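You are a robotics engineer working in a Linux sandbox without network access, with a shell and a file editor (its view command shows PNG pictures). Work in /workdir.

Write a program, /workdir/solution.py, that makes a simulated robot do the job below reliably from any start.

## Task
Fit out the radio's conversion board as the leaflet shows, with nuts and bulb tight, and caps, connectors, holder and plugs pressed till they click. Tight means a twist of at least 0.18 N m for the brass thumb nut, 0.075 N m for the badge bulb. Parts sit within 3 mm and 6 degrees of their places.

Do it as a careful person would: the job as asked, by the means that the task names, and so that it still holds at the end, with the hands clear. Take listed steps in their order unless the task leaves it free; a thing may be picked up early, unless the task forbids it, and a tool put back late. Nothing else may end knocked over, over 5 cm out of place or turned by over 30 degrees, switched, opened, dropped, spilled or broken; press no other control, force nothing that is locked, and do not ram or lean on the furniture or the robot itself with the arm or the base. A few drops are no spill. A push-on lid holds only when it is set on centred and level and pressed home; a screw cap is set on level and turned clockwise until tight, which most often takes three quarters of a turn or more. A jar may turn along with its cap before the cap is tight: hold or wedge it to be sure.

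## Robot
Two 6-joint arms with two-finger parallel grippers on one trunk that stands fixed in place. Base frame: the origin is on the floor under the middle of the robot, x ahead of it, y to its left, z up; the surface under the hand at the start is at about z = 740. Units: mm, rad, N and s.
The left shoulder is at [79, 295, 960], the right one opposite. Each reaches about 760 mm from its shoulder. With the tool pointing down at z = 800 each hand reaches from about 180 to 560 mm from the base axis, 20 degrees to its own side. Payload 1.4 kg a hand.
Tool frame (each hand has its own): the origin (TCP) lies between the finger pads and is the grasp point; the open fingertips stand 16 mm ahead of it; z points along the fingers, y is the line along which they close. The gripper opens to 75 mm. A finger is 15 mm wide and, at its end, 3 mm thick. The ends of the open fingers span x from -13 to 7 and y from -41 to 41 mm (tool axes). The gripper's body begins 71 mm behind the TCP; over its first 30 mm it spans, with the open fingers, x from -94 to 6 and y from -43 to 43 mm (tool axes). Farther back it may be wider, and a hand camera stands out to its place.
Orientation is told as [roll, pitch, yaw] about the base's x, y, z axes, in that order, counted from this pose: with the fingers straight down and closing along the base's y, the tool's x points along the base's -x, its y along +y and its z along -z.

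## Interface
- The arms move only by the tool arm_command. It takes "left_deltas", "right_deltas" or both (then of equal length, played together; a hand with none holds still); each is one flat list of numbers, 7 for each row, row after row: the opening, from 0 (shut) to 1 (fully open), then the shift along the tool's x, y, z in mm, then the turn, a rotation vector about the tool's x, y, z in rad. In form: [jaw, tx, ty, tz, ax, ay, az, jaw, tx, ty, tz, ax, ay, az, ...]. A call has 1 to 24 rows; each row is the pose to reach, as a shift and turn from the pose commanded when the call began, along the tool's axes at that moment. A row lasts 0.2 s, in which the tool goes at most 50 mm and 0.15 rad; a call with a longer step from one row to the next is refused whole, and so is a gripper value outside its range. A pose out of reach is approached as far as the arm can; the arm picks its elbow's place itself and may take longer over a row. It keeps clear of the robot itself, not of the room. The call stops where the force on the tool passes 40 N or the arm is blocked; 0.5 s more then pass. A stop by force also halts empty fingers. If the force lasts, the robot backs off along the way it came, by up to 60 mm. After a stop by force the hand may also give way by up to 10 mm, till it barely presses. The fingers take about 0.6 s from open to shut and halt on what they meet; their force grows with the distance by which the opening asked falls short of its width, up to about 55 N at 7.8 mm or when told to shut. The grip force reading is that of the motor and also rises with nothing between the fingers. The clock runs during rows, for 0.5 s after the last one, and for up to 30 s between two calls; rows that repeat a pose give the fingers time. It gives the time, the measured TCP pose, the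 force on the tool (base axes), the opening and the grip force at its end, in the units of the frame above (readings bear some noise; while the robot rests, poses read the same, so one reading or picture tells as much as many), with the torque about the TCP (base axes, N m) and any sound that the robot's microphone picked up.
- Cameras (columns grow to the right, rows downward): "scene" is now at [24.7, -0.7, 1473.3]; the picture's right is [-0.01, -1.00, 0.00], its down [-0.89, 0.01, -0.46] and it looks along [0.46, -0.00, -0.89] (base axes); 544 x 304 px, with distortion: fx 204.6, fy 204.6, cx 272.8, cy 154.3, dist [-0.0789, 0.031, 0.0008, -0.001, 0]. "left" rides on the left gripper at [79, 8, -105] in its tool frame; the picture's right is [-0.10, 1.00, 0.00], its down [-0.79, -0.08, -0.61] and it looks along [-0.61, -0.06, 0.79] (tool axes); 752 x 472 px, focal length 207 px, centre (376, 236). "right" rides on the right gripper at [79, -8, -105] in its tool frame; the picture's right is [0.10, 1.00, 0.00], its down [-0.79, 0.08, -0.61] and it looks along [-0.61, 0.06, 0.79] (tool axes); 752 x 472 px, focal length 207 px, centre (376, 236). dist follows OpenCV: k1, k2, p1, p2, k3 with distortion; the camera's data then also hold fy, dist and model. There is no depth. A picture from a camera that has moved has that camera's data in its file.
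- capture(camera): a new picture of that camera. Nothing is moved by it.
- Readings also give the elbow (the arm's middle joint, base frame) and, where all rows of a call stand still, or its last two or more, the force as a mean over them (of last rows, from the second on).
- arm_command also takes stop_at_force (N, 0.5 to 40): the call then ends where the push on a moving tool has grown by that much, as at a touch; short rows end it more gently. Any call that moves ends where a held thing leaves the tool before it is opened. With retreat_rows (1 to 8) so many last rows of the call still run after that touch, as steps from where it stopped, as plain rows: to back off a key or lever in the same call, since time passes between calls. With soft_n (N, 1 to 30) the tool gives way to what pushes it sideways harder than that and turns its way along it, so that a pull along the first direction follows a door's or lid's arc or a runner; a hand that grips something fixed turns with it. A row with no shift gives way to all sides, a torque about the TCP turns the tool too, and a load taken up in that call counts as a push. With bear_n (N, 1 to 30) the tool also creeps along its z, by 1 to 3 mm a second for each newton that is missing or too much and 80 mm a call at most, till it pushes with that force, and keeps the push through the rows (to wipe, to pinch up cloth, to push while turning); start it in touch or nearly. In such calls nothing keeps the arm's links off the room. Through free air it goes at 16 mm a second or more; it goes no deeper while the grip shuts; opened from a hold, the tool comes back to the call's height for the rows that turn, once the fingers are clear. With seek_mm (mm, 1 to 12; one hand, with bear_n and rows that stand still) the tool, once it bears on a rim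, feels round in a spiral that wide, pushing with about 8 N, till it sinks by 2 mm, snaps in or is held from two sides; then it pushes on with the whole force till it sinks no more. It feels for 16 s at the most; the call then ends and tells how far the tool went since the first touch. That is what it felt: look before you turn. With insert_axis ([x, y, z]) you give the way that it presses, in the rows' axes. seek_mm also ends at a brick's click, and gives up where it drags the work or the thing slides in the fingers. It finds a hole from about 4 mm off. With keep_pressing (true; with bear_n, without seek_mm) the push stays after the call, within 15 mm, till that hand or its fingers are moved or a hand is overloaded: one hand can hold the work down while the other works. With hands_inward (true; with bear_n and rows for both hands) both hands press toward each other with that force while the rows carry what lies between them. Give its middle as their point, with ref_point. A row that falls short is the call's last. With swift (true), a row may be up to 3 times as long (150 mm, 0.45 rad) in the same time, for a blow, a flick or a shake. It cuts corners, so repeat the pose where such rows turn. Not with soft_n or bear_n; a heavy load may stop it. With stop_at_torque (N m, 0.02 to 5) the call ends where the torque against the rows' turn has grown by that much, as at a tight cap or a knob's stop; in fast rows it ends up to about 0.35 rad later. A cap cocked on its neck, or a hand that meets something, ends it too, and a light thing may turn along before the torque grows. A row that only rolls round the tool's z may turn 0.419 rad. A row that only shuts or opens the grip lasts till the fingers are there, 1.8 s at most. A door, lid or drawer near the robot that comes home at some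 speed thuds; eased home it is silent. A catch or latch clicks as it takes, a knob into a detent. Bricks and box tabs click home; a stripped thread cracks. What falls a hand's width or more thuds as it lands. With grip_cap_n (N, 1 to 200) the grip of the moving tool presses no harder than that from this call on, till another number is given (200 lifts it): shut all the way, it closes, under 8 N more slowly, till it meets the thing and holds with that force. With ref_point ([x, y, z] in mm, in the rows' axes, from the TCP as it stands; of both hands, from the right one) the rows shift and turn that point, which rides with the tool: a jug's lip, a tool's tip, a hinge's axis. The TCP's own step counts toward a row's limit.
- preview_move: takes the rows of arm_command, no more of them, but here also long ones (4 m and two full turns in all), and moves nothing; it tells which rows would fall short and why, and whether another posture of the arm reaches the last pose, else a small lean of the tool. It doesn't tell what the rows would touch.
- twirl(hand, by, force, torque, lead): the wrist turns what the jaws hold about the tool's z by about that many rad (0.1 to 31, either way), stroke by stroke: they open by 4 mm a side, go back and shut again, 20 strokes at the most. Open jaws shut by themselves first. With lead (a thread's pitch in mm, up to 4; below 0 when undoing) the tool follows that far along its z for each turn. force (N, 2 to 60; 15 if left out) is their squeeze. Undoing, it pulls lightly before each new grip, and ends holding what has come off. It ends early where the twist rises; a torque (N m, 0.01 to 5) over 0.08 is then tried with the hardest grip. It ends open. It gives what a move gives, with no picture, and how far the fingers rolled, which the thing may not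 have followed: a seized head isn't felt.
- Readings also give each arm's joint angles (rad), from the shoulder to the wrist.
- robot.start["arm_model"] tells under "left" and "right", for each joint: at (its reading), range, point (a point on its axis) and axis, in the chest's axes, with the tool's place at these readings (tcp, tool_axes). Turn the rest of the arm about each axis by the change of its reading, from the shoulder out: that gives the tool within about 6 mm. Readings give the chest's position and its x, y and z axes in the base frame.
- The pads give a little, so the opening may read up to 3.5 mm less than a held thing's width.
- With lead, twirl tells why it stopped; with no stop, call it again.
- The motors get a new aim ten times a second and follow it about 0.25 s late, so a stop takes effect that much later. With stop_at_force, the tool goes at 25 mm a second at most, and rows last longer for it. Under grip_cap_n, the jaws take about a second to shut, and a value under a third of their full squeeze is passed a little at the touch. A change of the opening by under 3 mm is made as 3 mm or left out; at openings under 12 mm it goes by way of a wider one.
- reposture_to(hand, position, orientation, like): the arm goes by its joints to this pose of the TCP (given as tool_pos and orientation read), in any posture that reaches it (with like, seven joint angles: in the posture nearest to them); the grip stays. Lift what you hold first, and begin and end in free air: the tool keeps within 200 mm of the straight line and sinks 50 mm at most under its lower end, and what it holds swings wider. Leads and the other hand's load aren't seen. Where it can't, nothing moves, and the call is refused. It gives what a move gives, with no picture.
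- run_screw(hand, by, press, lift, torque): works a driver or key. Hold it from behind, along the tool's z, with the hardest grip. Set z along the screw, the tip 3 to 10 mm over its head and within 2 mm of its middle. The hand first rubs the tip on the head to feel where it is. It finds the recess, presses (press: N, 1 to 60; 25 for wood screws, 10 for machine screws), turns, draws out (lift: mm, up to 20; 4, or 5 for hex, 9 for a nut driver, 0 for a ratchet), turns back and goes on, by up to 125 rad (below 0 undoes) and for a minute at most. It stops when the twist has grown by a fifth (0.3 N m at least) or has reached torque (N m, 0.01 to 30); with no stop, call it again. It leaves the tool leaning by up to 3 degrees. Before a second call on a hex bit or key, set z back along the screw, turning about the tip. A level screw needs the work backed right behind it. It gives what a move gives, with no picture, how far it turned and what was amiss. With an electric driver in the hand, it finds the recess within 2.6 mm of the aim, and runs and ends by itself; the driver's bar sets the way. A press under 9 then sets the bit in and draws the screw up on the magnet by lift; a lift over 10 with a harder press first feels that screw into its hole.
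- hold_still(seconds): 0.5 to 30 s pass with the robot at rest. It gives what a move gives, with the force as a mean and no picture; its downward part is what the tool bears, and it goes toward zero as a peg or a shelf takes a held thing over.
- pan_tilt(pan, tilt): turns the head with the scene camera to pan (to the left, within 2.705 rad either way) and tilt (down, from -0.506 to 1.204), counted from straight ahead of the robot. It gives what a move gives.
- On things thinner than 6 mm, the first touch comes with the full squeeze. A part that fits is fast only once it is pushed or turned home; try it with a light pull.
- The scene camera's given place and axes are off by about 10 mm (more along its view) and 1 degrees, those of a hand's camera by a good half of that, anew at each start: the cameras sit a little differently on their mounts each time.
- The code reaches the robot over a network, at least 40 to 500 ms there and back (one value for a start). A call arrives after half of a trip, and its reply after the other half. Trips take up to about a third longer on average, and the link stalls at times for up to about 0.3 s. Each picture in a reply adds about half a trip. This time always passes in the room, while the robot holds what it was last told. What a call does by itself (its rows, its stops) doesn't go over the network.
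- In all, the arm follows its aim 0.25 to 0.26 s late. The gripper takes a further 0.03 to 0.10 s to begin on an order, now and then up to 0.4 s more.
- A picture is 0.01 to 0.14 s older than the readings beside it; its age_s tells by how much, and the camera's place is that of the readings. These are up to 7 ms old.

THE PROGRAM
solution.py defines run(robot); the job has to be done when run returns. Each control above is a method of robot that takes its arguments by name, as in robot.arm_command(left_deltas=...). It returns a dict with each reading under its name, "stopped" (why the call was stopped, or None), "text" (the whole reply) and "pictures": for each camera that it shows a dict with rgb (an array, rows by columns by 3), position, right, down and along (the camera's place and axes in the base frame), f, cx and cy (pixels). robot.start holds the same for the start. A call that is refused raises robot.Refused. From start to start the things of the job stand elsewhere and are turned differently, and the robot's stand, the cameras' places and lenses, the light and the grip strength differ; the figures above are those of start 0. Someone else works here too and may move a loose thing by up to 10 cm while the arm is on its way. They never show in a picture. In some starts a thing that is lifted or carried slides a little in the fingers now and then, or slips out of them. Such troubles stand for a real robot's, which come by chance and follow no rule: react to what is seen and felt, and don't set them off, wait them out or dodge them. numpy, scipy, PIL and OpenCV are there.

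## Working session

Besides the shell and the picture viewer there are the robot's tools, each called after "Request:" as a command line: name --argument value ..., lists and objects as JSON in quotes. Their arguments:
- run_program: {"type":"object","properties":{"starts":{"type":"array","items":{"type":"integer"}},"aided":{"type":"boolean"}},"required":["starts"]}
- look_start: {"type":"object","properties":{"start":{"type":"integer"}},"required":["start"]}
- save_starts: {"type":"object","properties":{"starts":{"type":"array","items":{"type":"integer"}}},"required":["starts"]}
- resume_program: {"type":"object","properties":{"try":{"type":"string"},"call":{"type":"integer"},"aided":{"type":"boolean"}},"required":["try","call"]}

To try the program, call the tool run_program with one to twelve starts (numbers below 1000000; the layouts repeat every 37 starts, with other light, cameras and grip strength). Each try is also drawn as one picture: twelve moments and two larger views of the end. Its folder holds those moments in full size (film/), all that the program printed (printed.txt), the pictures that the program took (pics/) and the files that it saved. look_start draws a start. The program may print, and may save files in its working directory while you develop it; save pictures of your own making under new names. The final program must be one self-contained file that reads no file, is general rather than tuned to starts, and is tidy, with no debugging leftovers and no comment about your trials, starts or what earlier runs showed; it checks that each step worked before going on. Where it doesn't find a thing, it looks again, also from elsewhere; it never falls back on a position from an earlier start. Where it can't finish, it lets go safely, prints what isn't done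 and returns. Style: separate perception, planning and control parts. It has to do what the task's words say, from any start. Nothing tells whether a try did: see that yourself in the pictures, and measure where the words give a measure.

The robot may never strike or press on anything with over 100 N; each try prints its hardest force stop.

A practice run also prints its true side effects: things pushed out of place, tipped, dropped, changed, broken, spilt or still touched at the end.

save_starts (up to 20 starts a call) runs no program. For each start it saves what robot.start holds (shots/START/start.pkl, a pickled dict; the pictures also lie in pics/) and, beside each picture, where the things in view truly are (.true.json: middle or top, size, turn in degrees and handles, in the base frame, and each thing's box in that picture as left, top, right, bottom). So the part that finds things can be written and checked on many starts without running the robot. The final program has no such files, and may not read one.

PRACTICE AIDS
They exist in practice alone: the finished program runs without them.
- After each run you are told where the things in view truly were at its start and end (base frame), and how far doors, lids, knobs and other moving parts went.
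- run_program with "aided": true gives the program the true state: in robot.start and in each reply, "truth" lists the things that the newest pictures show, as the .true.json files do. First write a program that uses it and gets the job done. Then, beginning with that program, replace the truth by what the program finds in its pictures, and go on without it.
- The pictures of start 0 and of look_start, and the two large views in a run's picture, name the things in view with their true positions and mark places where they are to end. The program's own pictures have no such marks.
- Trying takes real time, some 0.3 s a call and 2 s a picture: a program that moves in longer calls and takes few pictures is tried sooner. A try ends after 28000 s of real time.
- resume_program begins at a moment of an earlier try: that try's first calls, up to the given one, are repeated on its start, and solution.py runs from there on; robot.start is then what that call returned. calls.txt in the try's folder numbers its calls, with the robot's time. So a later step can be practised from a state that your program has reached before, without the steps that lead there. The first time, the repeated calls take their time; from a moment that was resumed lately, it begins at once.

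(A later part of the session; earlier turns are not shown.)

```bash
cd /workdir && cat src/f_planning.py
```

```text
# ======================================================================================
# Planning
# ======================================================================================

class Trouble(Exception):
    """A step did not go as planned; it may be tried again."""


YAWS, TILTS = np.arange(24) * 15 * DEG, np.arange(-60, 71, 5) * DEG
PICK_PLAY, RELEASE_PLAY, STROKE_PLAY = 14.0, 7.0, 10.0  # how much wider than the part the fingers open
STROKE_STEP = 7.5 * DEG
BEST_TILT = -8 * DEG    # the camera sees little of a place when it is tilted down toward the bench


@dataclass
class Grasps:
    """All ways to hold a kind: the tool's pose in the part's frame, width and cost."""
    tool: np.ndarray
    width: np.ndarray
    cost: np.ndarray


@cache
def distance_to(kind):
    """A function that looks up how far points in a kind's frame are from it."""
    step, low = max(kind.radius / 60, 0.8), kind.low - 15
    last = np.ceil((kind.high + 15 - low) / step).astype(int)
    grid = low + step * np.moveaxis(np.indices(last + 1), 0, -1)
    field = reduce(np.minimum, (s.distance(grid) for s in kind.solids if s.bulky))

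    def distance(points):
        cells = np.moveaxis((points - low) / step, -1, 0)
        inside = np.array([c.clip(0, n) for c, n in zip(cells, last)])
        return ndimage.map_coordinates(field, inside, order=1) + step * norm(cells - inside, axis=0)

    return distance


def room_round(kind, tools, balls):
    """For each tool pose in a part's frame, how far its balls stay from the part."""
    return (distance_to(kind)(apply(tools, balls[:, :3])) - balls[:, 3]).min(-1)


@cache
def grasps_of(kind):
    found = []
    for grip in kind.grips:
        balls = gripper_balls(grip.width + RELEASE_PLAY)
        for depth in np.arange(grip.depth, 14.1, 2)[:3]:
            for yaw in (np.array([0, 180]) + 90 * (grip.axis == "x")) * DEG:
                R = tool_axes(yaw, np.arange(-180, 180, 5) * DEG)
                tools = pose(R, grip.point - depth * R[:, :, 2])
                cost = 0.04 * (depth - grip.depth) + 0.005 * abs(grip.point[0])
                found += [(tool, grip.width, cost) for tool in tools[room_round(kind, tools, balls) > 1]]
    return Grasps(*map(np.array, zip(*found)))


def in_line(kind, M, tool, gap):
    """The pose into which the fingers have turned a part that lay at M, going by their gap."""
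    for grip in kind.grips:
        axis, closing = M[:3, "xy".index(grip.axis)], tool[:3, 1]
        if abs(grip.width - gap) < 4 and abs(axis[2]) < 0.5:
            turn = Rotation.align_vectors(closing * np.sign(axis @ closing), axis)[0].as_rotvec()
            return twist(np.r_[0, 0, 0, turn], apply(tool, (0, 0, 10))) @ M
    return M


def spins(kind, M):
    """The poses in which a thing is the same as at M."""
    turns = kind.turns or (len(YAWS) if abs(M[2, 2]) > 0.7 else 1)
    return M @ pose(rot("z", np.arange(turns) * 2 * np.pi / turns))


def leans_of(kind):
    """Poses, from its place, in which a part may be let go there: level or leaning on an edge."""
    angles = np.arange(-kind.lean, kind.lean + 0.01, 5 * DEG)
    edges = np.outer(-np.sign(angles.round(3)), (0, kind.high[1] - 3, 0))
    R = rot("x", angles)
    return pose(R, edges * (1 - 0.45 * abs(angles))[:, None] - (R @ edges[..., None])[..., 0])


def aligned(kind, M, like):
    """Of the poses in which a thing is the same as at M, the one next to `like`."""
    R = M[:3, :3].T @ like[:3, :3]
    spin = np.arctan2(R[1, 0] - R[0, 1], R[0, 0] + R[1, 1])
    if kind.turns:
        spin = np.round(spin * kind.turns / (2 * np.pi)) * 2 * np.pi / kind.turns
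    return M @ pose(rot("z", spin))


def tilt_of(R):
    return np.arctan2(-R[..., 2, 0], -R[..., 2, 2])


def lowest(tools, balls):
    return (tools[..., 2, :3] @ balls[:, :3].T - balls[:, 3]).min(-1) + tools[..., 2, 3]


def line(A, B, step=12.0):
    """Poses on the straight way from A to B, without A."""
    move = untwist(B @ inv(A), A[:3, 3])
    n = int(max(norm(move[:3]), 200 * norm(move[3:])) / step) + 1
    return np.array([twist(move * (i + 1) / n, A[:3, 3]) @ A for i in range(n)])


@dataclass
class Leg:
    """One pick and place; `start` and `end` are poses of the part."""
    arm: Arm
    start: np.ndarray
    grasp: np.ndarray           # the tool's pose in the part's frame
    gap: float                  # of the open fingers
    width: float = None         # of the part between them; None if that will show only then
    end: np.ndarray = None
    lean: np.ndarray = None     # if the end is the part's place: its pose there when it is let go
    trailing: bool = False      # whether the part's cord lay stretched out behind it


class RimSearch:
    """Where an opening lies from where it was seen, given the spots at which it was missed."""
    SPOTS = np.mgrid[-6:6.1:0.5, -6:6.1:0.5].reshape(2, -1).T

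    def __init__(self, capture, doubt):
        self.capture, self.aim = capture, np.zeros(2)
        self.odds = (1 + (self.SPOTS @ inv(1.5 * doubt + 0.8 * np.eye(2)) * self.SPOTS).sum(1) / 6) ** -4

    def _catches(self, at):
        return np.exp(-(norm(self.SPOTS - at, axis=-1) / self.capture) ** 3)

    def missed(self, at):
        self.odds *= 1 - 0.85 * self._catches(at)
        self.aim = self.SPOTS[(self._catches(self.SPOTS[:, None]) @ self.odds).argmax()]


class Planner:
    """Finds grasps, regrasps, viewpoints and paths in a scene."""
    FAR = 20.0                      # clearances are not told apart beyond this
    HOISTED = (0.15, 1.35, 1.4)     # shoulder, elbow and wrist with the hand raised high

    def __init__(self, scene):
        self.scene, self.arms = scene, list(scene.arms.values())
        self.dice, self.setbacks = np.random.default_rng(0), []     # tool poses at which a step failed
        self.reserved = []      # kinds that count as standing on the board

    def blur(self, shape):
        """Noise for costs, so that a way which has failed is not taken again and again."""
        return 0.15 * len(self.setbacks) * self.dice.random(shape)

    # ---- what the arms can do

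    def clearance(self, tools, balls, but=()):
        """For each tool pose, how far the balls that it carries stay from all things."""
        x, y, z = centres = (tools[:, :3, :3] @ balls[:, :3].T + tools[:, :3, 3:]).swapaxes(0, 1).astype("f4")
        body = np.minimum(np.maximum(x - TRUNK_FRONT, z - TRUNK_TOP),
                          np.hypot(x - shoulder(1)[0], abs(y) - shoulder(1)[1]) - SHOULDER_RADIUS)
        room = np.minimum(0.6 * (body - balls[:, 3]).min(1), self.FAR)
        top = np.where(x > self.scene.leaflet.pose[0, 3] - 80, LEAFLET.high[2], 105)
        which, ball = np.nonzero(z - balls[:, 3] < TABLE + top + self.FAR)
        points, radii = centres[:, which, ball], balls[ball, 3].astype("f4")
        obstacles = [(t.kind, t.pose) for t in self.scene.things if t not in but and not t.held]
        for kind, M in obstacles + [(kind, self.scene.board.pose) for kind in self.reserved]:
            corners, close = apply(M, kind.corners), np.arange(len(radii))
            for k in (1, 0, 2):
                beyond = abs(points[k, close] - (corners[:, k].min() + corners[:, k].max()) / 2)
                close = close[beyond - radii[close] < np.ptp(corners[:, k]) / 2 + self.FAR]
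            local = apply(inv(M), points[:, close].T)
            np.minimum.at(room, which[close], distance_to(kind)(local) - radii[close])
        return room

    def costs(self, tools, gap, lift=0.0, but=(), margin=1.5, floor=TABLE + 1.0, spare=0.03):
        """How awkward each tool pose is for either arm; infinite where it cannot be taken."""
        balls = gripper_balls(gap)
        room = np.array([np.minimum(arm.reach(tools)[1], arm.reach(shifted(tools, lift * UP))[1])
                         for arm in self.arms])
        usable = (room.max(0) > spare) & (lowest(tools, balls) > floor)
        free = np.zeros(len(tools))
        free[usable] = self.clearance(tools[usable], balls, but)
        cost = 0.6 * np.exp(-np.maximum(free - margin, 0) / 2.5)
        cost = cost + 0.4 * np.exp(-np.maximum(room, -0.1) / 0.1) + 1.5 * np.exp(-np.maximum(room, 0) / 0.035)
        for M in self.setbacks:
            cost += np.exp(-(((tools - M)[:, :3] / (0.7, 0.7, 0.7, 60)) ** 2).sum((1, 2)))
        return np.where((room > spare) & usable & (free > margin), cost, np.inf)

    def can_take(self, arm, tool, width, thing):
        """Whether the arm reaches a pose with the thing, and its fingers have room there."""
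        balls = gripper_balls(width)
        return (arm.reach(tool)[1] > -0.05 and lowest(tool, balls) > TABLE - 8
                and self.clearance(tool[None], balls, [thing])[0] > -3)

    def hemmed_in(self, thing, fittings):
        """Whether a part can hardly be taken, or will be harder to take with the fittings in place."""
        grasps, loose = grasps_of(thing.kind), [t for t in self.scene.parts if t.loose]
        tools = (spins(thing.kind, squared(thing))[:, None] @ grasps.tool).reshape(-1, 4, 4)
        tools = tools[(abs(tools[:, 2, 1]) < 0.1) & (abs(tilt_of(tools)) < 61 * DEG)]
        costs = []
        for self.reserved in (fittings, self.reserved):
            cost = self.costs(tools, grasps.width.min() + PICK_PLAY, 30, loose, 5) + 0.5 * tilt_of(tools) ** 2
            costs.append(cost.min(initial=np.inf))
        return not costs[0] < costs[1] + 0.3

    # ---- getting a part from where it lies to its place

    def _holds(self, thing, tools, extra, play, lift, tilt_cost):
        """Of tool poses by choice and grasp: for each arm and grasp the least cost and its choice."""
        grasps = grasps_of(thing.kind)
        cost = np.full((2,) + tools.shape[:2], np.inf)
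        level = (abs(tools[..., 2, 1]) < 0.36) & (abs(tilt_of(tools)) < TILTS[-1])
        for width in set(grasps.width):
            some = level & (grasps.width == width)
            cost[:, some] = np.maximum(*[self.costs(tools[some], width + p, lift, [thing]) for p in (0, play)])
        steep = np.maximum(abs(tilt_of(tools)) - 35 * DEG, 0) / (15 * DEG)
        cost += tilt_cost * (((tilt_of(tools) - BEST_TILT) / (45 * DEG)) ** 2 + 2 * steep ** 2) + extra
        return cost.min(1), cost.argmin(1)

    def _room_on_mat(self, thing):
        """For each cell of the mat, how far it is from anything but the thing."""
        scene = self.scene
        bare = scene.mat | scene.footprint(thing.kind, thing.pose, 10) & thing.loose
        for other in scene.things:
            if other is not thing:
                bare &= ~scene.footprint(other.kind, other.pose, 3)
        bare &= abs(scene.CELLS[..., 1] - scene.board.pose[1, 3]) < 440
        bare &= (scene.CELLS[..., 0] > TRUNK_FRONT + 50) | (abs(scene.CELLS[..., 1]) > 200)
        if thing.kind is PLUG:
            root, outward = scene.cord_root
            cords = scene.CELLS - root[:2]
            bare &= (norm(cords, axis=-1) < CORD_LENGTH) & (norm(cords, axis=-1) > 40) & (cords @ outward[:2] > 0)
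        elif thing.kind in (BAR, NUT, LEVER, HOLDER, BULB):
            bare &= ~scene.footprint(CORD_ARCH, scene.board.pose, 30)
        return ndimage.distance_transform_edt(np.pad(bare, 1))[1:-1, 1:-1] * scene.CELL

    def _room_at(self, room, xy):
        cells = (xy - self.scene.CELLS[0, 0]) / self.scene.CELL
        return ndimage.map_coordinates(room, np.moveaxis(cells, -1, 0), order=1)

    def _free_spots(self, thing, axes):
        """Spots on the bare mat, and by spot, axes and yaw the cost of laying the thing there."""
        scene, kind, room = self.scene, thing.kind, self._room_on_mat(thing)
        near = np.min([norm(scene.CELLS - shoulder(arm.side)[:2], axis=-1) for arm in self.arms], axis=0) < 660
        spots, left = [], room * near
        while left.max() > min((kind.high - kind.low)[:2]) / 2 + 14:
            spots.append(scene.CELLS[np.unravel_index(left.argmax(), left.shape)])
            left[norm(scene.CELLS - spots[-1], axis=-1) < 45] = 0
        spots = np.reshape(spots, (-1, 2))
        poses = kind.resting(rot("z", YAWS) @ axes[:, None], (0, 0))
        gaps = self._room_at(room, spots[:, None, None, None] + apply(poses, kind.hull)[..., :2]).min(-1)
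        return spots, np.where(gaps > 9, np.exp(-gaps / 8), np.inf) + self._cord_cost(kind, spots, poses)

    def _cord_cost(self, kind, spots, poses):
        """By spot and pose: the supply should neither come down on its plug nor trail it across
        the board, and the plug should hold the cord stretched out, clear of the bar and the nuts."""
        scene = self.scene
        if kind is SUPPLY:
            trail = scene.last_seen(PLUG)[:2, 3] - spots[:, None, None] - apply(poses, CORD_ROOT)[..., :2]
            ways = np.linspace(scene.last_seen(SUPPLY)[:3, 3], spots @ np.eye(2, 3), 5)[1:]
            return (1.5 * np.maximum((unit(trail) * poses[..., :2, 0]).sum(-1) + 0.1, 0)
                    + 0.8 * scene.on_board(ways).any(0)[:, None, None])
        if kind is not PLUG:
            return 0.0
        root = scene.cord_root[0][:2]
        cords = root + np.linspace(0, 1, 15)[:, None, None] * (spots - root)
        cost = np.maximum(170 - norm(spots - root, axis=1), 0) / 200 * bool(scene.loose(NUT))
        for part in scene.loose(BAR) + scene.loose(NUT):
            cost += np.exp(-np.maximum(norm(cords - part.middle[:2], axis=-1).min(0) - part.kind.radius, 0) / 25)
        return cost[:, None, None] + 0.8 * (1 + (unit(spots - root)[:, None, None] * poses[..., :2, 2]).sum(-1))

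    def has_room_for(self, thing):
        return np.isfinite(self._free_spots(thing, thing.pose[None, :3, :3])[1]).any()

    @staticmethod
    def _layings(kind):
        """Axes in which a part may be let go on the mat, with the rest that it then takes."""
        rests = [R for R in kind.rests if R is kind.rests[0] or R is UPRIGHT]
        layings = [(R, k, 0.0) for k, R in enumerate(rests)]
        layings += [(R @ rot(grip.axis, share * kind.self_righting), k, 0.5 * share ** 2)
                    for k, R in enumerate(rests) for grip in kind.grips for share in (-1, -0.6, 0.6, 1)
                    if kind.self_righting and abs(R[2, "xy".index(grip.axis)]) < 0.5]
        return len(rests), *map(np.array, zip(*layings))

    def _stopovers(self, thing, axes):
        """Spots, and the cost of holding the part there by arm, spot, laying, yaw and grasp."""
        kind, grasps = thing.kind, grasps_of(thing.kind)
        spots, crowding = self._free_spots(thing, axes)
        tools = kind.resting(axes, (0, 0))[:, None] @ grasps.tool
        gap = grasps.width.max() + PICK_PLAY
        usable = ((abs(tools[..., 2, 1]) < 0.01) & (abs(tilt_of(tools)) < 61 * DEG)
                  & (lowest(tools, gripper_balls(gap)) > TABLE + 1))
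        height = np.median(tools[usable][:, 2, 3])
        grid = pose(tool_axes(YAWS[:, None], TILTS), np.c_[spots, np.full(len(spots), height)][:, None, None])
        table = self.costs(grid.reshape(-1, 4, 4), gap, 30, [thing], min(3 + kind.radius / 4, 10), TABLE - 6, 0.08)
        table = table.reshape((2,) + grid.shape[:3]).astype("f4") + 0.1 * TILTS.astype("f4") ** 2
        yaw = np.round(np.arctan2(-tools[..., 0, 1], tools[..., 1, 1]) / YAWS[1]).astype(int)
        tilt = abs(tilt_of(tools)[..., None] - TILTS).argmin(-1)
        cost = table[:, :, (yaw[:, None] + np.arange(len(YAWS))[:, None]) % len(YAWS), tilt[:, None]]
        return spots, cost + (np.where(usable, 0, np.inf)[:, None] + crowding[..., None]).astype("f4")

    def next_leg(self, thing, goal):
        """The first leg of the cheapest way to the goal, over regrasps on the mat if need be."""
        kind, grasps = thing.kind, grasps_of(thing.kind)
        starts, goals, leans = spins(kind, squared(thing)), spins(kind, goal), leans_of(kind)
        goals, leans = np.repeat(goals, len(leans), 0), np.tile(leans, (len(goals), 1, 1))
        pick, start = self._holds(thing, starts[:, None] @ grasps.tool, 0, PICK_PLAY, 30, 0.1)
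        put, end = self._holds(thing, (goals @ leans)[:, None] @ grasps.tool, 3 * abs(leans[:, 2, 1:2]), RELEASE_PLAY,
                               kind.entry + kind.approach, kind.tilt_cost)
        if np.isinf(put.min()):
            raise Trouble(f"the place of the {kind.name} is out of reach")
        own = 1 + grasps.cost + self.blur(pick.shape)
        onward = put
        if np.isfinite(pick.min()) and (pick + own + put).min() > put.min() + 2.2:
            rests, axes, settles, risk = self._layings(kind)
            spots, stop = self._stopovers(thing, axes)
            for _ in range(3):
                value = (stop[:, :, :rests] + (own + onward).astype("f4")[:, None, None, None]).min((0, 4))
                if not kind.turns:
                    upright = axes[:rests, 2, 2] > 0.9
                    value[:, upright] = value[:, upright].min(-1, keepdims=True)
                via = stop + (value[:, settles] + risk[:, None]).astype("f4")[..., None]
                onward = np.minimum(put, via.min((1, 2, 3), initial=np.inf))
        total = pick + own + onward
        a, g = np.unravel_index(total.argmin(), total.shape)
        if np.isinf(total[a, g]):
            return self.haul(thing)
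        width = grasps.width[g]
        leg = Leg(self.arms[a], starts[start[a, g]], grasps.tool[g], width + PICK_PLAY, width, goals[end[a, g]])
        if put[a, g] <= onward[a, g]:
            leg.lean = leans[end[a, g]]
        else:
            spot, laying, yaw = np.unravel_index(via[a, ..., g].argmin(), via.shape[1:4])
            leg.end = kind.resting(rot("z", YAWS[yaw]) @ axes[laying], spots[spot])
        return leg

    def haul(self, thing):
        """A leg that pinches a part at any angle at all, only to bring it within easy reach."""
        level = tool_axes(np.arange(0, 360, 5)[:, None] * DEG, np.r_[-40:34:10, 34:60:2] * DEG).reshape(-1, 3, 3)
        best = np.inf, None
        for lean in np.r_[0, 8, 16, 22:45:4] * DEG:
            if best[0] > 4 * np.sin(lean) ** 2 + 1.2:
                axes = (level @ rot("x", np.unique([-lean, lean]))[:, None]).reshape(-1, 3, 3)
                best = min(best, self._pinch(thing, axes), key=lambda pair: pair[0])
        if best[1] is None:
            raise Trouble(f"the {thing.kind.name} is out of reach")
        return best[1]

    def _pinch(self, thing, R):
        """The cost and the leg of the best pinch with the tool's axes among R."""
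        kind, start, width = thing.kind, squared(thing), min(grip.width for grip in thing.kind.grips)
        ideal = np.array([pose(R, apply(start, grip.point) - grip.depth * R[:, :, 2]) for grip in kind.grips])
        shallow, short = -(13 - kind.grips[0].depth) * R[:, :, 2], -np.clip(kind.radius / 4, 3.5, 12) * R[:, :, 2] * (1, 1, 0)
        tools = np.array([shifted(ideal, by) for by in (0, shallow, shallow + short)])
        some = np.max([arm.reach(tools)[1] for arm in self.arms], axis=0) > -0.03
        some[some] = room_round(kind, inv(start) @ tools[some], gripper_balls(FULL_GAP)[::12]) > 1
        tools, ideal = tools[some], np.broadcast_to(ideal, tools.shape)[some]
        best = np.inf, None
        for gap in np.linspace(width + PICK_PLAY, FULL_GAP, 5):
            balls = gripper_balls(gap)
            lift = TABLE + np.maximum(1.2 - 3 * abs(tools[:, 2, 1]) - lowest(tools, gripper_balls(width)),
                                      -5 - lowest(tools, balls))
            lifted = shifted(tools, np.outer(np.clip(lift, 0, 5), UP))
            room = room_round(kind, inv(start) @ lifted, balls)
            bite = distance_to(kind)(apply(inv(start) @ lifted, PAD_POINTS)).min(1)
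            good = (room > 1) & (lift < 5.2) & (bite < 0.65 * distance_to(kind)(np.array([kind.grips[0].point])))
            fits = lifted[good]
            cost = (self.costs(fits, gap, 25, [thing], -2, TABLE - 5.5, -0.03) + 2 * np.exp(-room[good] / 3) + gap / 100
                    + 0.3 * tilt_of(fits) ** 2 + 4 * fits[:, 2, 1] ** 2 + self.blur((2, len(fits)))
                    + 0.03 * norm(fits - ideal[good], axis=(1, 2)) + 0.3 * np.maximum(bite[good] + 5, 0)
                    + bool(kind.turns) * kind.radius / 15 * (1 - abs(fits[:, :3, 1] @ start[:3, :3]).max(1)))
            if cost.min(initial=np.inf) < best[0]:
                a, k = np.unravel_index(cost.argmin(), cost.shape)
                best = cost.min(), Leg(self.arms[a], start, inv(start) @ fits[k], gap)
        return best

    def drag(self, thing):
        """An arm, and the poses between which the back of a shut finger draws a far part nearer;
        None where there is no room for that."""
        R = tool_axes(np.arange(-60, 61, 5)[:, None] * DEG, np.arange(50, 66, 2.5) * DEG).reshape(-1, 3, 3)
        R = (R @ rot("z", np.array([[-90], [90]]) * DEG)).reshape(-1, 3, 3)
        outward, corners = unit(R[:, :, 2] * (1, 1, 0)), apply(thing.pose, thing.kind.corners) - thing.middle
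        height, shares = corners[:, 2].max() - 5, np.linspace(0.2, 1, 6)[:, None]
        beyond = (corners[corners[:, 2] > height] @ outward.T).max(0) + 9
        tips = thing.middle + height * UP + (shares * beyond)[..., None] * outward
        firsts = pose(R, tips - R @ (0.5, 0, FINGER[0, 0]))
        for way in (45, 30, 18):
            ends = [M.reshape(-1, 4, 4) for M in (firsts, shifted(firsts, -way * outward))]
            cost = np.maximum(*[self.costs(tools, 0, 25, [thing], 0.8, TABLE + 2, -0.01) for tools in ends])
            cost += (-2 * R[:, 2, 2] - 3 * shares).ravel() + self.blur(cost.shape)
            a, k = np.unravel_index(cost.argmin(), cost.shape)
            if np.isfinite(cost[a, k]):
                return self.arms[a], ends[0][k], ends[1][k]
        return None

    def resting_place(self, thing, leg):
        """Where a held part can be laid as it lay, within easy reach; at worst where it came from."""
        start, arm = leg.start, leg.arm
        spots, crowding = self._free_spots(thing, start[None, :3, :3])
        ends = thing.kind.resting(rot("z", YAWS) @ start[:3, :3], spots[:, None]).reshape(-1, 4, 4)
        cost = self.costs(ends @ leg.grasp, leg.width + PICK_PLAY, 30, [thing], 3, TABLE - 6)[self.arms.index(arm)]
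        cost += np.maximum(norm(ends[:, :2, 3] - shoulder(arm.side)[:2], axis=1) - 430, 0) / 150
        cost -= 0.5 * (thing.kind is SUPPLY) * ends[:, :3, 0] @ self.scene.board.pose[:3, 0]
        cost -= 1.5 * (thing.kind is PLUG) * ends[:, :3, 2] @ start[:3, 2]     # or the cord winds round a finger
        cost += 2 * crowding.ravel() + norm(ends[:, :3, 3] - start[:3, 3], axis=1) / 1000 + self.blur(cost.shape)
        return start if np.isinf(cost.min(initial=np.inf)) else ends[cost.argmin()]

    # ---- working on a part that is in its place

    def stroke(self, thing, seat):
        """An arm, the tool's poses in the seat's frame for one clockwise stroke, and the width."""
        grasps = grasps_of(thing.kind)
        tilts = tilt_of(grasps.tool)
        some = np.flatnonzero((abs(tilts) < 61 * DEG) & (grasps.tool[:, 1, 1] > 0.9))
        tools = pose(rot("z", -np.arange(0, 2 * np.pi - 0.01, STROKE_STEP)))[:, None] @ grasps.tool[some]
        width = grasps.width[0]
        cost = np.maximum(*[self.costs(seat @ tools.reshape(-1, 4, 4), width + play, 12, [thing])
                            for play in (0, STROKE_PLAY)]).reshape((2,) + tools.shape[:2])
        own = grasps.cost[some] + 0.5 * tilts[some] ** 2 + self.blur((2, 1, len(some)))
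        best = np.inf, None
        for steps in (18, 15, 12, 9, 7, 5, 3, 2):
            total = sum(np.roll(cost, -k, 1) for k in range(steps + 1)) / (steps + 1) + own + 8 / steps
            a, first, g = np.unravel_index(total.argmin(), total.shape)
            if total[a, first, g] < best[0]:
                best = total[a, first, g], (self.arms[a], np.roll(tools[:, g], -first, 0)[:steps + 1], width)
        if best[1] is None:
            raise Trouble(f"no way to turn the {thing.kind.name}")
        return best[1]

    def poke(self, thing, seat):
        """An arm, the tool's pose in the seat's frame with its shut fingers on top of the part,
        and the point of the tool that touches."""
        R = tool_axes(YAWS[:, None], TILTS).reshape(-1, 3, 3)
        tips = np.array([(FINGER_FRONT, 0, FINGER[0, 0]), (FINGER[0, 1], 0, FINGER[0, 0])])
        points = np.exp(-(R[:, 2] @ tips.T)) @ tips / np.exp(-(R[:, 2] @ tips.T)).sum(1, keepdims=True)
        tools = pose(R, thing.kind.high[2] * UP - (R @ points[..., None])[..., 0])
        cost = self.costs(seat @ tools, 0, 30, [thing]) + tilt_of(R) ** 2 + self.blur((2, len(R)))
        a, k = np.unravel_index(cost.argmin(), cost.shape)
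        if np.isinf(cost[a, k]):
            raise Trouble(f"no way to press on the {thing.kind.name}")
        return self.arms[a], tools[k], points[k]

    # ---- looking and travelling

    def viewpoint(self, point, distance, arm=None, sight=-UP):
        """An arm and a tool pose from which its camera sees the point along about `sight`."""
        rays = unit(np.array([(x, 0, 1) for x in (-0.3, -0.1, 0.05)]))
        R = tool_axes(YAWS[:, None], np.arange(-20, 51, 10) * DEG).reshape(-1, 1, 3, 3)
        reaches = np.array([1, 1.15, 1.35, 1.7, 2.2])[:, None, None]
        looks = (R @ rays[..., None])[..., 0] + 0 * reaches[..., None]
        tools = pose(R, point - looks * distance * reaches[..., None] - R @ CAMERA_AT).reshape(-1, 4, 4)
        cost = self.costs(tools, FULL_GAP, margin=12, floor=TABLE + 25)
        cost += (1.5 * np.log(reaches) + 1.5 * (1 - looks @ sight) + 0.15 * (rays[:, 0] + 0.3)).ravel()
        cost += self.blur(cost.shape)
        for row, other in zip(cost, self.arms):
            row += 0.06 * norm(other.reach(tools)[0] - other.q, axis=1) + (np.inf if arm not in (None, other) else 0)
        sights = apply(tools, CAMERA_AT) - point
        bodies = [t.body for t in self.scene.things if norm(t.middle - point) > 5]
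        cost += 2.0 * (cast(point + 6 * UP, unit(sights), bodies)[0] < norm(sights, axis=1))
        a, k = np.unravel_index(cost.argmin(), cost.shape)
        if np.isinf(cost[a, k]):
            raise Trouble("there is no viewpoint")
        return self.arms[a], tools[k]

    @staticmethod
    def raised(arm, M, balls, level):
        """M lifted till all balls are over the level, and drawn into reach if need be."""
        return arm.within_reach(shifted(M, max(level - lowest(M, balls), 0) * UP))

    def path(self, arm, target, balls):
        """Readings that lead the tool up, across over everything, and down to the target."""
        here = arm.pose
        for level in TABLE + np.array([45, 75, 110, 150, 200, 260]):
            tops = [self.raised(arm, M, balls, level) for M in (here, target)]
            if arm.reach(np.array(tops))[1].min() < 0:
                continue
            q0, q1 = (arm.joints_for(top) for top in tops)
            across = np.linspace(q0, q1, int(abs(q1 - q0).max() / 0.03) + 2)[1:]
            tools = np.array([arm.pose_at(q) for q in across])
            ends = self.clearance(np.array([here, target]), balls).min()
            if (lowest(tools, balls).min() > TABLE + 40
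                    and self.clearance(tools, balls).min() > (14 if level < TABLE + 150 else min(ends, 8) - 1)):
                up, down = line(here, tops[0]), line(tops[1], target)
                return [*map(arm.joints_for, up), *across, *map(arm.joints_for, down)]
        raise Trouble("no free path")

    def lead_in(self, arm, target, balls, supply, trailing):
        """Readings that take the supply to a spot from which its cord will trail behind it to
        the target, or None where it will anyway. Across the board the cord has to hang free."""
        here, there = supply.pose, target @ supply.local
        outward = -unit(there[:3, 0] * (1, 1, 0))
        crossing = (there[:3, 3] - here[:3, 3]) @ outward > 40 and self.scene.on_board((here + there)[:3, 3] / 2)
        straight = trailing and here[:3, 0] @ there[:3, 0] > 0.65 and not self.setbacks
        if not crossing and (straight or not self.scene.on_board(there[:3, 3])):
            return None
        heights = (250, 215, 180, 145) if crossing else (65, 80, 100)
        angles, ranks = (a.ravel() for a in np.meshgrid(np.arange(-90, 91, 15) * DEG, range(len(heights))))
        root, ways = apply(there, CORD_ROOT), rot("z", angles) @ outward
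        tools = shifted(target, 160 * ways - 35 * outward + np.outer(TABLE + np.take(heights, ranks) - root[2], UP))
        cords = root + np.array([110, 140, 170])[:, None, None] * ways
        cost = np.exp(-self._room_at(self._room_on_mat(supply), cords[..., :2]) / 15).sum(0) * crossing
        cost += 0.3 * angles ** 2 + 0.35 * ranks + 2 * self.blur(cost.shape)
        cost += 9 * (arm.reach(tools)[1] < 0.01) + 9 * (self.clearance(tools, balls) < 12)
        if cost.min() > 8:
            return None
        if not crossing:
            return self.path(arm, tools[cost.argmin()], balls)
        up = [*map(arm.joints_for, line(arm.pose, self.raised(arm, arm.pose, balls, TABLE + 110)))]
        down = arm.joints_for(tools[cost.argmin()])
        return [*up, *(np.r_[q[0], self.HOISTED, q[4:]] for q in (up[-1], down)), down]


def is_far(thing):
    """Whether a part lies beyond where fingers can close on it safely."""
    return stretch_to(thing.middle) > 686


def squared(thing):
    """The pose of a thing with its small errors of lean taken out."""
    M = settled(thing.kind, thing.pose)
    return shifted(M, thing.middle - apply(M, thing.kind.middle))
```

```bash
cd /workdir && cat src/b_models.py
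```

```text
# ======================================================================================
# Models
# ======================================================================================

# Colours of level faces, in a picture scaled so that the mat has the colour MAT.
MAT, SHADED_MAT = (80, 103, 103), (58, 68, 56)
WHITE, CREAM, BLACK, GREY = (205, 190, 168), (195, 172, 122), (37, 33, 29), (48, 44, 40)
GREEN, DARK_GREEN, RED, BLUE = (88, 152, 90), (33, 55, 33), (125, 30, 17), (40, 35, 70)
WOOD, MDF, BRASS, STEEL = (170, 126, 76), (129, 97, 52), (138, 90, 15), (130, 116, 98)
GLINTING_BRASS, PRINT, PALE_GREEN, CORD = (205, 158, 52), (105, 95, 78), (100, 112, 86), (128, 40, 29)


class Solid:
    """A convex piece of a model: it can be hit by rays, outlined and kept clear of."""

    def __init__(self, corners, colour, sharp=True, shade=0.44, glint=None):
        self.corners = np.array(corners, float)
        self.low, self.high = self.corners.min(0), self.corners.max(0)
        self.middle, self.radius = (self.low + self.high) / 2, norm(self.high - self.low) / 2
        self.colour, self.sharp, self.shade, self.glint = np.array(colour, float), sharp, shade, glint
        self.bulky = (self.high - self.low).min() > 0.6

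    def looks(self, rays, normals):
        """Its colours under light from above, for directions in the room's axes."""
        colours = self.colour * (1 - self.shade * (1 - np.clip(normals[:, 2:], -0.4, 1)))
        if self.glint is not None:
            mirrored = rays[:, 2:] - 2 * (rays * normals).sum(1, keepdims=True) * normals[:, 2:]
            colours += (self.glint - colours) * np.exp((mirrored - 1) / 0.05)
        return colours


class Prism(Solid):
    """The convex hull of some corners."""

    def __init__(self, corners, colour, **looks):
        super().__init__(corners, colour, **looks)
        hull = ConvexHull(self.corners)
        planes = hull.equations.round(6) + 0.0
        self.planes = np.unique(planes, axis=0)
        self.ridges = [self.corners[np.delete(face, k)]
                       for i, face in enumerate(hull.simplices)
                       for k, j in enumerate(hull.neighbors[i])
                       if j > i and planes[i, :3] @ planes[j, :3] < 0.99]

    def hit(self, origin, rays):
        slope = rays @ self.planes[:, :3].T
        t = -(self.planes[:, :3] @ origin + self.planes[:, 3]) / np.where(slope == 0, 1e-9, slope)
        entries = np.where(slope < 0, t, -np.inf)
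        first = entries.max(1)
        inside = (first > 0) & (first <= np.where(slope < 0, np.inf, t).min(1))
        return np.where(inside, first, np.inf), self.planes[entries.argmax(1), :3]

    def outline(self, eye, step):
        for a, b in self.ridges:
            yield from _dots_on_line(a, b, step)

    def distance(self, points):
        beyond = np.maximum(self.low - points, points - self.high)
        return np.maximum((points @ self.planes[:, :3].T + self.planes[:, 3]).max(-1),
                          norm(np.maximum(beyond, 0), axis=-1) + np.minimum(beyond.max(-1), 0))


class Cone(Solid):
    """An upright frustum between two (height, radius) rings."""

    def __init__(self, xy, foot, top, colour, **looks):
        self.centre = np.array([*xy, 0.0])
        (self.z0, self.r0), (self.z1, self.r1) = foot, top
        self.flare = (self.r1 - self.r0) / (self.z1 - self.z0)
        super().__init__([self.centre + (r * np.cos(a), r * np.sin(a), z)
                          for z, r in (foot, top) for a in np.arange(12) * np.pi / 6],
                         colour, **looks)

    def hit(self, origin, rays):
        o = origin - self.centre
        r, rise = self.r0 + self.flare * (o[2] - self.z0), self.flare * rays[:, 2]
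        a, b = (rays[:, :2] ** 2).sum(1) - rise ** 2 + 1e-12, rays[:, :2] @ o[:2] - r * rise
        root = b * b - a * (o[:2] @ o[:2] - r * r)
        t = (-b - np.sqrt(np.maximum(root, 0))) / a
        p = o + t[:, None] * rays
        t[(root <= 0) | (t <= 0) | (p[:, 2] < self.z0) | (p[:, 2] > self.z1)] = np.inf
        normals = unit(unit(p * (1, 1, 0)) - self.flare * UP)
        if not self.z0 <= o[2] <= self.z1:
            z, r, way = (self.z1, self.r1, 1) if o[2] > self.z1 else (self.z0, self.r0, -1)
            to_end = (z - o[2]) / (rays[:, 2] + 1e-12)
            on_end = (to_end > 0) & (norm(o[:2] + to_end[:, None] * rays[:, :2], axis=1) <= r)
            t[on_end], normals[on_end] = to_end[on_end], way * UP
        return t, normals

    def outline(self, eye, step):
        for z, r in ((self.z1, self.r1), (self.z0, self.r0))[:1 + self.bulky]:
            if r > step / 2:
                n = int(np.clip(2 * np.pi * r / step, 8, 32))
                spokes = rot("z", np.arange(n) * 2 * np.pi / n)
                yield self.centre + r * spokes[:, :, 0] + z * UP, spokes[:, :, 1]
        e = eye - self.centre
        cosine = (self.r0 + self.flare * (e[2] - self.z0)) / norm(e[:2])
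        if abs(cosine) < 1:
            for u in rot("z", np.arctan2(e[1], e[0]) + np.arccos(cosine) * np.r_[1, -1])[:, :, 0]:
                yield from _dots_on_line(self.centre + u * self.r0 + self.z0 * UP,
                                         self.centre + u * self.r1 + self.z1 * UP, step)

    def distance(self, points):
        p = points - self.centre
        out = norm(p[..., :2], axis=-1) - max(self.r0, self.r1)
        over = np.maximum(self.z0 - p[..., 2], p[..., 2] - self.z1)
        return np.where((out > 0) & (over > 0), np.hypot(out, over), np.maximum(out, over))


def _dots_on_line(a, b, step):
    length = norm(b - a)
    if length > 0.8 * step:
        n = min(int(length / step) + 1, 40)
        yield a + np.outer((np.arange(n) + 0.7) / (n + 0.4), b - a), np.tile(unit(b - a), (n, 1))


def slab(xy, size, z0, z1):
    return [(xy[0] + i * size[0] / 2, xy[1] + j * size[1] / 2, z)
            for i in (-1, 1) for j in (-1, 1) for z in (z0, z1)]


def block(xy, size, z0, z1, colour, **looks):
    return Prism(slab(xy, size, z0, z1), colour, **looks)


def rod(xy, radius, z0, z1, colour, **looks):
    return Cone(xy, (z0, radius), (z1, radius), colour, **looks)


def hole(xy, radius, z, colour):
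    return rod(xy, radius, z - 0.05, z + 0.05, colour)


def lathe(profile, colour, **looks):
    return [Cone((0, 0), a, b, colour, **looks) for a, b in zip(profile, profile[1:]) if b[0] > a[0]]


def fence(xy, inner, wall, z0, z1, colour, bevel, **looks):
    """Four walls round a pocket, with a bevel that leads into it."""
    section = [(0, z0), (0, z1 - bevel), (bevel, z1), (wall, z1), (wall, z0)]
    return [Prism([(xy[0] + i * (inner[0] / 2 + out), xy[1] + j * (inner[1] / 2 + out), z)
                   for out, z in section for i, j in ends], colour, **looks)
            for ends in (((1, 1), (1, -1)), ((-1, 1), (-1, -1)), ((1, 1), (-1, 1)), ((1, -1), (-1, -1)))]


# One finger by levels along the tool's z: (z, rear edge, thickness); the front edge is at x = 6.
FINGER = np.array([(15.4, -4.7, 3.2), (0, -17.4, 5.7), (-8, -22.6, 7), (-40, -43.5, 19.7), (-62, -90, 23)])
FINGER_FRONT, FULL_GAP = 6.0, 75.0
PAD_POINTS = np.array([(x, 0, z) for x in (-4, 0, 2.5, 4.5) for z in (4, 8, 11, 13.5)])    # between the pads


def finger(side, gap):
    return [Prism([(x, side * (gap / 2 + y), z) for z, rear, thick in FINGER[levels]
                   for x in (FINGER_FRONT, rear) for y in (0, thick)], GREY, sharp=sharp, shade=0)
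            for levels, sharp in ((slice(0, 3), True), (slice(2, 4), True), (slice(3, 5), False))]


FINGER_SOLIDS = {side: finger(side, 0) for side in (1, -1)}
PALM_SOLIDS = [block((-44, 0), (100, 90), -100, -62, GREY)]
CAMERA_AT = np.array([79.0, 0.0, -105.0])
TRUNK_FRONT, TRUNK_TOP, SHOULDER_RADIUS = 170.0, 905.0, 80.0


def _finger_balls():
    for z in (13.8, 11, 7.5, 4, 0, -5, -11, -18, -26, -35, -45, -55):
        rear, thick = (np.interp(-z, -FINGER[:, 0], FINGER[:, k]) for k in (1, 2))
        r = thick / 2
        for x in np.linspace(FINGER_FRONT - r, rear + r, int((FINGER_FRONT - rear) / thick) + 2):
            yield x, r, z, r


FINGER_BALLS = np.array(list(_finger_balls()))
PALM_BALLS = np.array(
    [(x, y, z, 10) for x in np.linspace(-85, -3, 6) for y in np.linspace(-36, 36, 5) for z in (-71, -92)]
    + [(-88, y, -68, 15) for y in np.linspace(-32, 32, 5)]
    + [(-44, 0, z, r) for z, r in ((-125, 36), (-165, 36), (-205, 40), (-240, 48))]
    + [(x, 0, -126, 13) for x in (10, 30, 50)] + [(86, y, -115, 21.5) for y in (-8, 8)])


def gripper_balls(gap):
    """Spheres (x, y, z, radius) that fill the gripper, in the tool frame."""
    balls = FINGER_BALLS + (0, gap / 2, 0, 0)
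    return np.vstack([balls, balls * (1, -1, 1, 1), PALM_BALLS])


def gripper_bodies(tool, gap):
    return [(PALM_SOLIDS, tool)] + [(solids, tool @ pose(p=(0, side * gap / 2, 0)))
                                    for side, solids in FINGER_SOLIDS.items()]


@dataclass(frozen=True)
class Grip:
    """Where a part is held: the fingers close along its "x" or "y" over `point`,
    which then lies `depth` ahead of the TCP."""
    axis: str
    width: float
    point: tuple
    depth: float


@dataclass(frozen=True)
class Thread:
    """How a part is screwed home."""
    pitch: float
    squeeze: float
    tight: float    # the twist that counts as tight, with a margin
    limit: float    # the rise of the twist at which a stroke is stopped
    push: float     # on the last turn, so that what the part is screwed into doesn't turn along


UPRIGHT, UPSIDE_DOWN, ON_SIDE, ON_BACK = np.eye(3), rot("x", np.pi), rot("y", np.pi / 2), rot("x", -np.pi / 2)
ON_NECK_AND_RIM = rot("y", 49 * DEG)


@dataclass(eq=False)
class Kind:
    """A kind of thing. Its frame stands at the middle of its foot, as it is fitted."""
    name: str
    solids: list
    palette: tuple = ()         # the colours by which it is spotted
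    count: int = 1
    rests: tuple = (UPRIGHT,)   # the ways in which it can lie, the usual one first
    turns: int = 1              # how often it looks the same in a turn about z; 0 if round
    grips: tuple = ()
    squeeze: float = 40.0
    entry: float = 0.0          # how deep it goes into its place
    approach: float = 12.0      # from how far over that it has to come straight down
    retreat: float = 16.0       # how far the open fingers draw back from it before they rise
    stop: float = 0.0           # how far over its seat it rests till it is pressed or screwed
    capture: float = 2.0        # from how far aside it still slides in
    clicks: bool = False
    thread: Thread = None
    self_righting: float = 0.0  # the lean from which it safely settles upright
    lean: float = 0.0           # how far it may lean about its x when it is taken or let go
    tilt_cost: float = 0.3      # how much a tool tilted by 45 degrees hampers fitting it
    cord_free: tuple = ()       # sizes of the areas round its middle in which the cord would be caught

    def __post_init__(self):
        self.corners = np.vstack([s.corners for s in self.solids])
        self.low, self.high = self.corners.min(0), self.corners.max(0)
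        self.middle = (self.low + self.high) / 2
        self.radius = norm(self.corners - self.middle, axis=1).max()

    @property
    def hull(self):
        """Points that fill its bounding box."""
        ticks = [np.linspace(a, b, int((b - a) / 16) + 2) for a, b in zip(self.low, self.high)]
        return np.stack(np.meshgrid(*ticks), -1).reshape(-1, 3)

    def resting(self, R, xy, floor=TABLE):
        """The pose with axes R and the middle over xy, touching the floor."""
        middle, lowest = R @ self.middle, (R[..., 2, :] @ self.corners.T).min(-1)
        return pose(R, (np.asarray(xy) @ np.eye(2, 3) - middle) * (1, 1, 0)
                    + np.multiply.outer(floor - lowest, UP))


BOARD_TOP, POST_TOP, STUD_TOP, PCB = 15.0, 41.0, 75.0, 1.6
AMP_AT, TRAY_AT, SEAT_AT = np.array([-62.65, -44.9]), np.array([-58.5, 52.5]), (86, 50.5)
CLIPS_AT, STUDS_AT = [(44, -52), (100, -52)], [TRAY_AT + (0, y) for y in (34, -34)]
AMP_HOLES = [(x, y) for y in (32, -32) for x in (-49, 49)]
SOCKETS_AT, JACK_AT = [(-18, -27), (18, -27)], (-42, 0)
CORD_ROOT, CORD_LENGTH = np.array([-65.0, 0.0, 17.0]), 230.0    # from the power supply to the plug

OPEN_FINGERS = Kind("open fingers", finger(1, FULL_GAP) + finger(-1, FULL_GAP))
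BOARD = Kind("board", [
    block((0, 0), (260, 190), 3, BOARD_TOP, MDF),
    *[rod(AMP_AT + xy, 1.8, BOARD_TOP, POST_TOP, WHITE) for xy in AMP_HOLES],
    *[rod(xy, 2.7, BOARD_TOP, STUD_TOP, STEEL, sharp=False) for xy in STUDS_AT],
    *fence(TRAY_AT, (112.8, 44.7), 4.1, BOARD_TOP, 22, (165, 120, 72), 2, shade=0.5),
    *[s for xy in CLIPS_AT for s in fence(xy, (30.9, 20.8), 3, BOARD_TOP, 20.2, (135, 128, 122), 1.2, shade=0.6)],
    rod(SEAT_AT, 18, BOARD_TOP, 27, WHITE), hole(SEAT_AT, 9.1, 27, (100, 85, 65))])
LEAFLET = Kind("leaflet", [
    Prism([(x, y, z) for x, z in outline for y in (-212, 212)], colour, sharp=sharp, shade=0.1)
    for outline, colour, sharp in ((((0, 0), (0, 4), (75, 124), (76, 122)), WHITE, True),
                                   (((75, 124), (76, 122), (170, 276), (171, 274)), WHITE, False),
                                   (((2, 0), (171, 272), (175, 0)), MDF, False))])
STAND = Kind("stand", [
    block((0, 0), (40, 100), 0, 17, WOOD),
    hole((0, 27), 9.75, 17, (120, 90, 55)), hole((0, -27), 7.5, 17, (120, 90, 55))], (WOOD,))
SPACER = Kind("spacer", [
    rod((0, 0), 6, 0, 14, WHITE), *[hole((0, 0), 2.3, z, (90, 85, 75)) for z in (0, 14)]],
    (WHITE, CREAM), count=4, rests=(UPRIGHT, ON_SIDE), turns=0, grips=(Grip("y", 12, (0, 0, 8), 9),),
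    entry=26, self_righting=25 * DEG)
AMP = Kind("amplifier", [
    block((0, 0), (110, 76), 0, PCB, RED), *[hole(xy, 2.45, PCB, MAT) for xy in AMP_HOLES],
    block((0, 9), (38, 26), PCB, 23, (16, 14, 12)), block((46, 0), (15.4, 28.5), PCB, 2.1, BLUE),
    rod(JACK_AT, 7, PCB, 13, BLACK), hole(JACK_AT, 3.5, 13, (8, 6, 6)),
    *[s for xy in SOCKETS_AT for s in fence(xy, (15.6, 10.6), 2.25, PCB, 8.8, GREEN, 1, shade=0.6)],
    *[rod((x, y), 4, PCB, 9.7, STEEL) for x in (-27, 27) for y in (-11, 24.3)]],
    (RED, BLACK, GREEN, BLUE), grips=(Grip("y", 26, (0, 9, 15), 6), Grip("x", 38, (0, 7, 17), 8)), squeeze=50, entry=12)
CAP = Kind("cap", [
    *lathe([(0, 5.9), (13.1, 5.9), (15, 4)], BLACK, shade=0.6), hole((0, 0), 2.7, 0, (22, 20, 18))],
    (BLACK,), count=4, rests=(ON_SIDE, UPRIGHT, UPSIDE_DOWN), turns=0, grips=(Grip("y", 12, (0, 0, 7.5), 9.5),),
    squeeze=55, entry=10.4, stop=1.5, clicks=True, self_righting=25 * DEG)
TERMINAL = Kind("terminal block", [
    block((0, 0), (15.2, 10.2), 0, 7, GREEN), block((0, 0), (17, 13), 7, 22, GREEN),
    *[block((x, y), (4, 0.1), 10, 15, (35, 50, 25)) for x in (-4, 4) for y in (-6.5, 6.5)],
    *[hole((x, 0), 2.5, 22, STEEL) for x in (-4, 4)]],
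    (GREEN,), count=2, rests=(ON_BACK, UPRIGHT, ON_SIDE, UPSIDE_DOWN), turns=2,
    grips=(Grip("x", 17, (0, 0, 15), 9), Grip("y", 13, (0, 0, 15), 9)),
    squeeze=55, entry=7, stop=6, capture=1.5, clicks=True, self_righting=10 * DEG, tilt_cost=0.8)
SUPPLY = Kind("power supply", [
    Prism(slab((0, 0), (110, 42.3), 1.5, 30.5) + slab((0, 0), (107, 39.3), 0, 32), BLACK),
    block((-60, 0), (10, 7.5), 13, 20.5, BLACK),
    *[block(xy, size, 32, 32.1, PRINT, sharp=False) for xy, size in (((32, -1), (24, 7.5)), ((-18, 10), (57, 4)))]],
    (BLACK,), grips=tuple(Grip("y", 43, (x, 0, 21), 3) for x in (0, -17, 17, -28, 28)), squeeze=55, entry=5.6,
    approach=58, lean=20 * DEG, cord_free=((90, 66),))
BAR = Kind("clamp bar", [
    block((0, 0), (22, 90), 0, 12, WOOD),
    *[hole((0, y), 3.65, z, (60, 50, 35)) for y in (-34, 34) for z in (0, 12)]],
    (WOOD,), rests=(UPRIGHT, ON_SIDE), turns=2, grips=(Grip("x", 22, (0, 0, 6.5), 9.5),), entry=28,
    cord_free=((22, 88), (42, 28)))
NUT = Kind("thumb nut", [
    *lathe([(0, 7.7), (7, 7.7), (7, 13), (15, 13)], BRASS, shade=0.55, glint=GLINTING_BRASS),
    *[hole((0, 0), 3.1, z, (30, 25, 10)) for z in (0, 15)]],
    (BRASS, GLINTING_BRASS), count=2, rests=(UPRIGHT, UPSIDE_DOWN, ON_SIDE, ON_NECK_AND_RIM), turns=0,
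    grips=(Grip("y", 26, (0, 0, 11), 8),), entry=16, stop=5.5, thread=Thread(1.0, 50, 0.35, 0.4, 0),
    cord_free=((36, 22), (22, 36)))
PLUG = Kind("plug", [
    rod((0, 0), 2.75, 0, 9, STEEL, sharp=False),
    *lathe([(9, 5.8), (30.5, 5.8), (30.5, 4.2), (40.5, 2.4)], BLACK)],
    (BLACK,), rests=(ON_SIDE,), turns=0, grips=(Grip("y", 11.6, (0, 0, 21), 9.5),),
    squeeze=55, entry=9, retreat=70, stop=8, clicks=True)
LEVER = Kind("lever connector", [
    block((0, 0), (30, 20), 0, 12.5, DARK_GREEN),
    *[block((5.67 * i, 0), (4.3, 16.3), 12.5, 14, WHITE) for i in range(-2, 3)]],
    (DARK_GREEN, PALE_GREEN, WHITE), count=2, rests=(UPRIGHT, ON_BACK, ON_SIDE, UPSIDE_DOWN), turns=2,
    grips=(Grip("y", 20, (0, 0, 11.5), 10), Grip("x", 30, (0, 0, 11.5), 10)),
    squeeze=55, entry=5, stop=4, capture=1.5, clicks=True)
HOLDER = Kind("lamp holder", [
    *lathe([(0, 9), (11, 9), (11, 13.1), (45.3, 13.1)], WHITE, shade=0.3),
    hole((0, 0), 6.3, 45.3, (140, 125, 110))],
    (WHITE, CREAM), rests=(ON_SIDE, UPRIGHT, UPSIDE_DOWN), turns=0, grips=(Grip("y", 26, (0, 0, 30), 4),),
    squeeze=55, entry=11.5, stop=10, clicks=True, self_righting=8 * DEG)
BULB = Kind("bulb", [
    rod((0, 0), 5.9, 0, 20.4, STEEL, sharp=False),
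    *lathe([(20.4, 6.9), (26.6, 11.2), (46.3, 11.2), (52.6, 8.6), (56, 3.2)], CREAM, shade=0.1)],
    (WHITE, CREAM), rests=(ON_SIDE,), turns=0, grips=(Grip("y", 22.4, (0, 0, 37), 5.5),), squeeze=20,
    entry=18, stop=5, thread=Thread(2.0, 35, 0.1, 0.25, 22))

# Room on and beside the board that will be taken up.
FITTINGS = Kind("fittings", [
    block(AMP_AT, (110, 76), BOARD_TOP, 52, RED), block(TRAY_AT, (110, 43), BOARD_TOP, 47, BLACK),
    block(TRAY_AT, (26, 94), 47, STUD_TOP, WOOD)])
CORD_ARCH = Kind("cord", [Prism(
    [(-95, -60, 95), (-95, -30, 95), (-140, -60, 85), (-110, 20, 90), (-125, 58, 40), (-170, -40, 60),
     (-170, 55, 60), (-180, -40, 0), (-180, 55, 0), (-125, -60, 0), (-125, 58, 0)], BLACK)])

LOOSE_KINDS = (AMP, SUPPLY, STAND, BAR, LEVER, BULB, HOLDER, NUT, TERMINAL, PLUG, SPACER, CAP)
```

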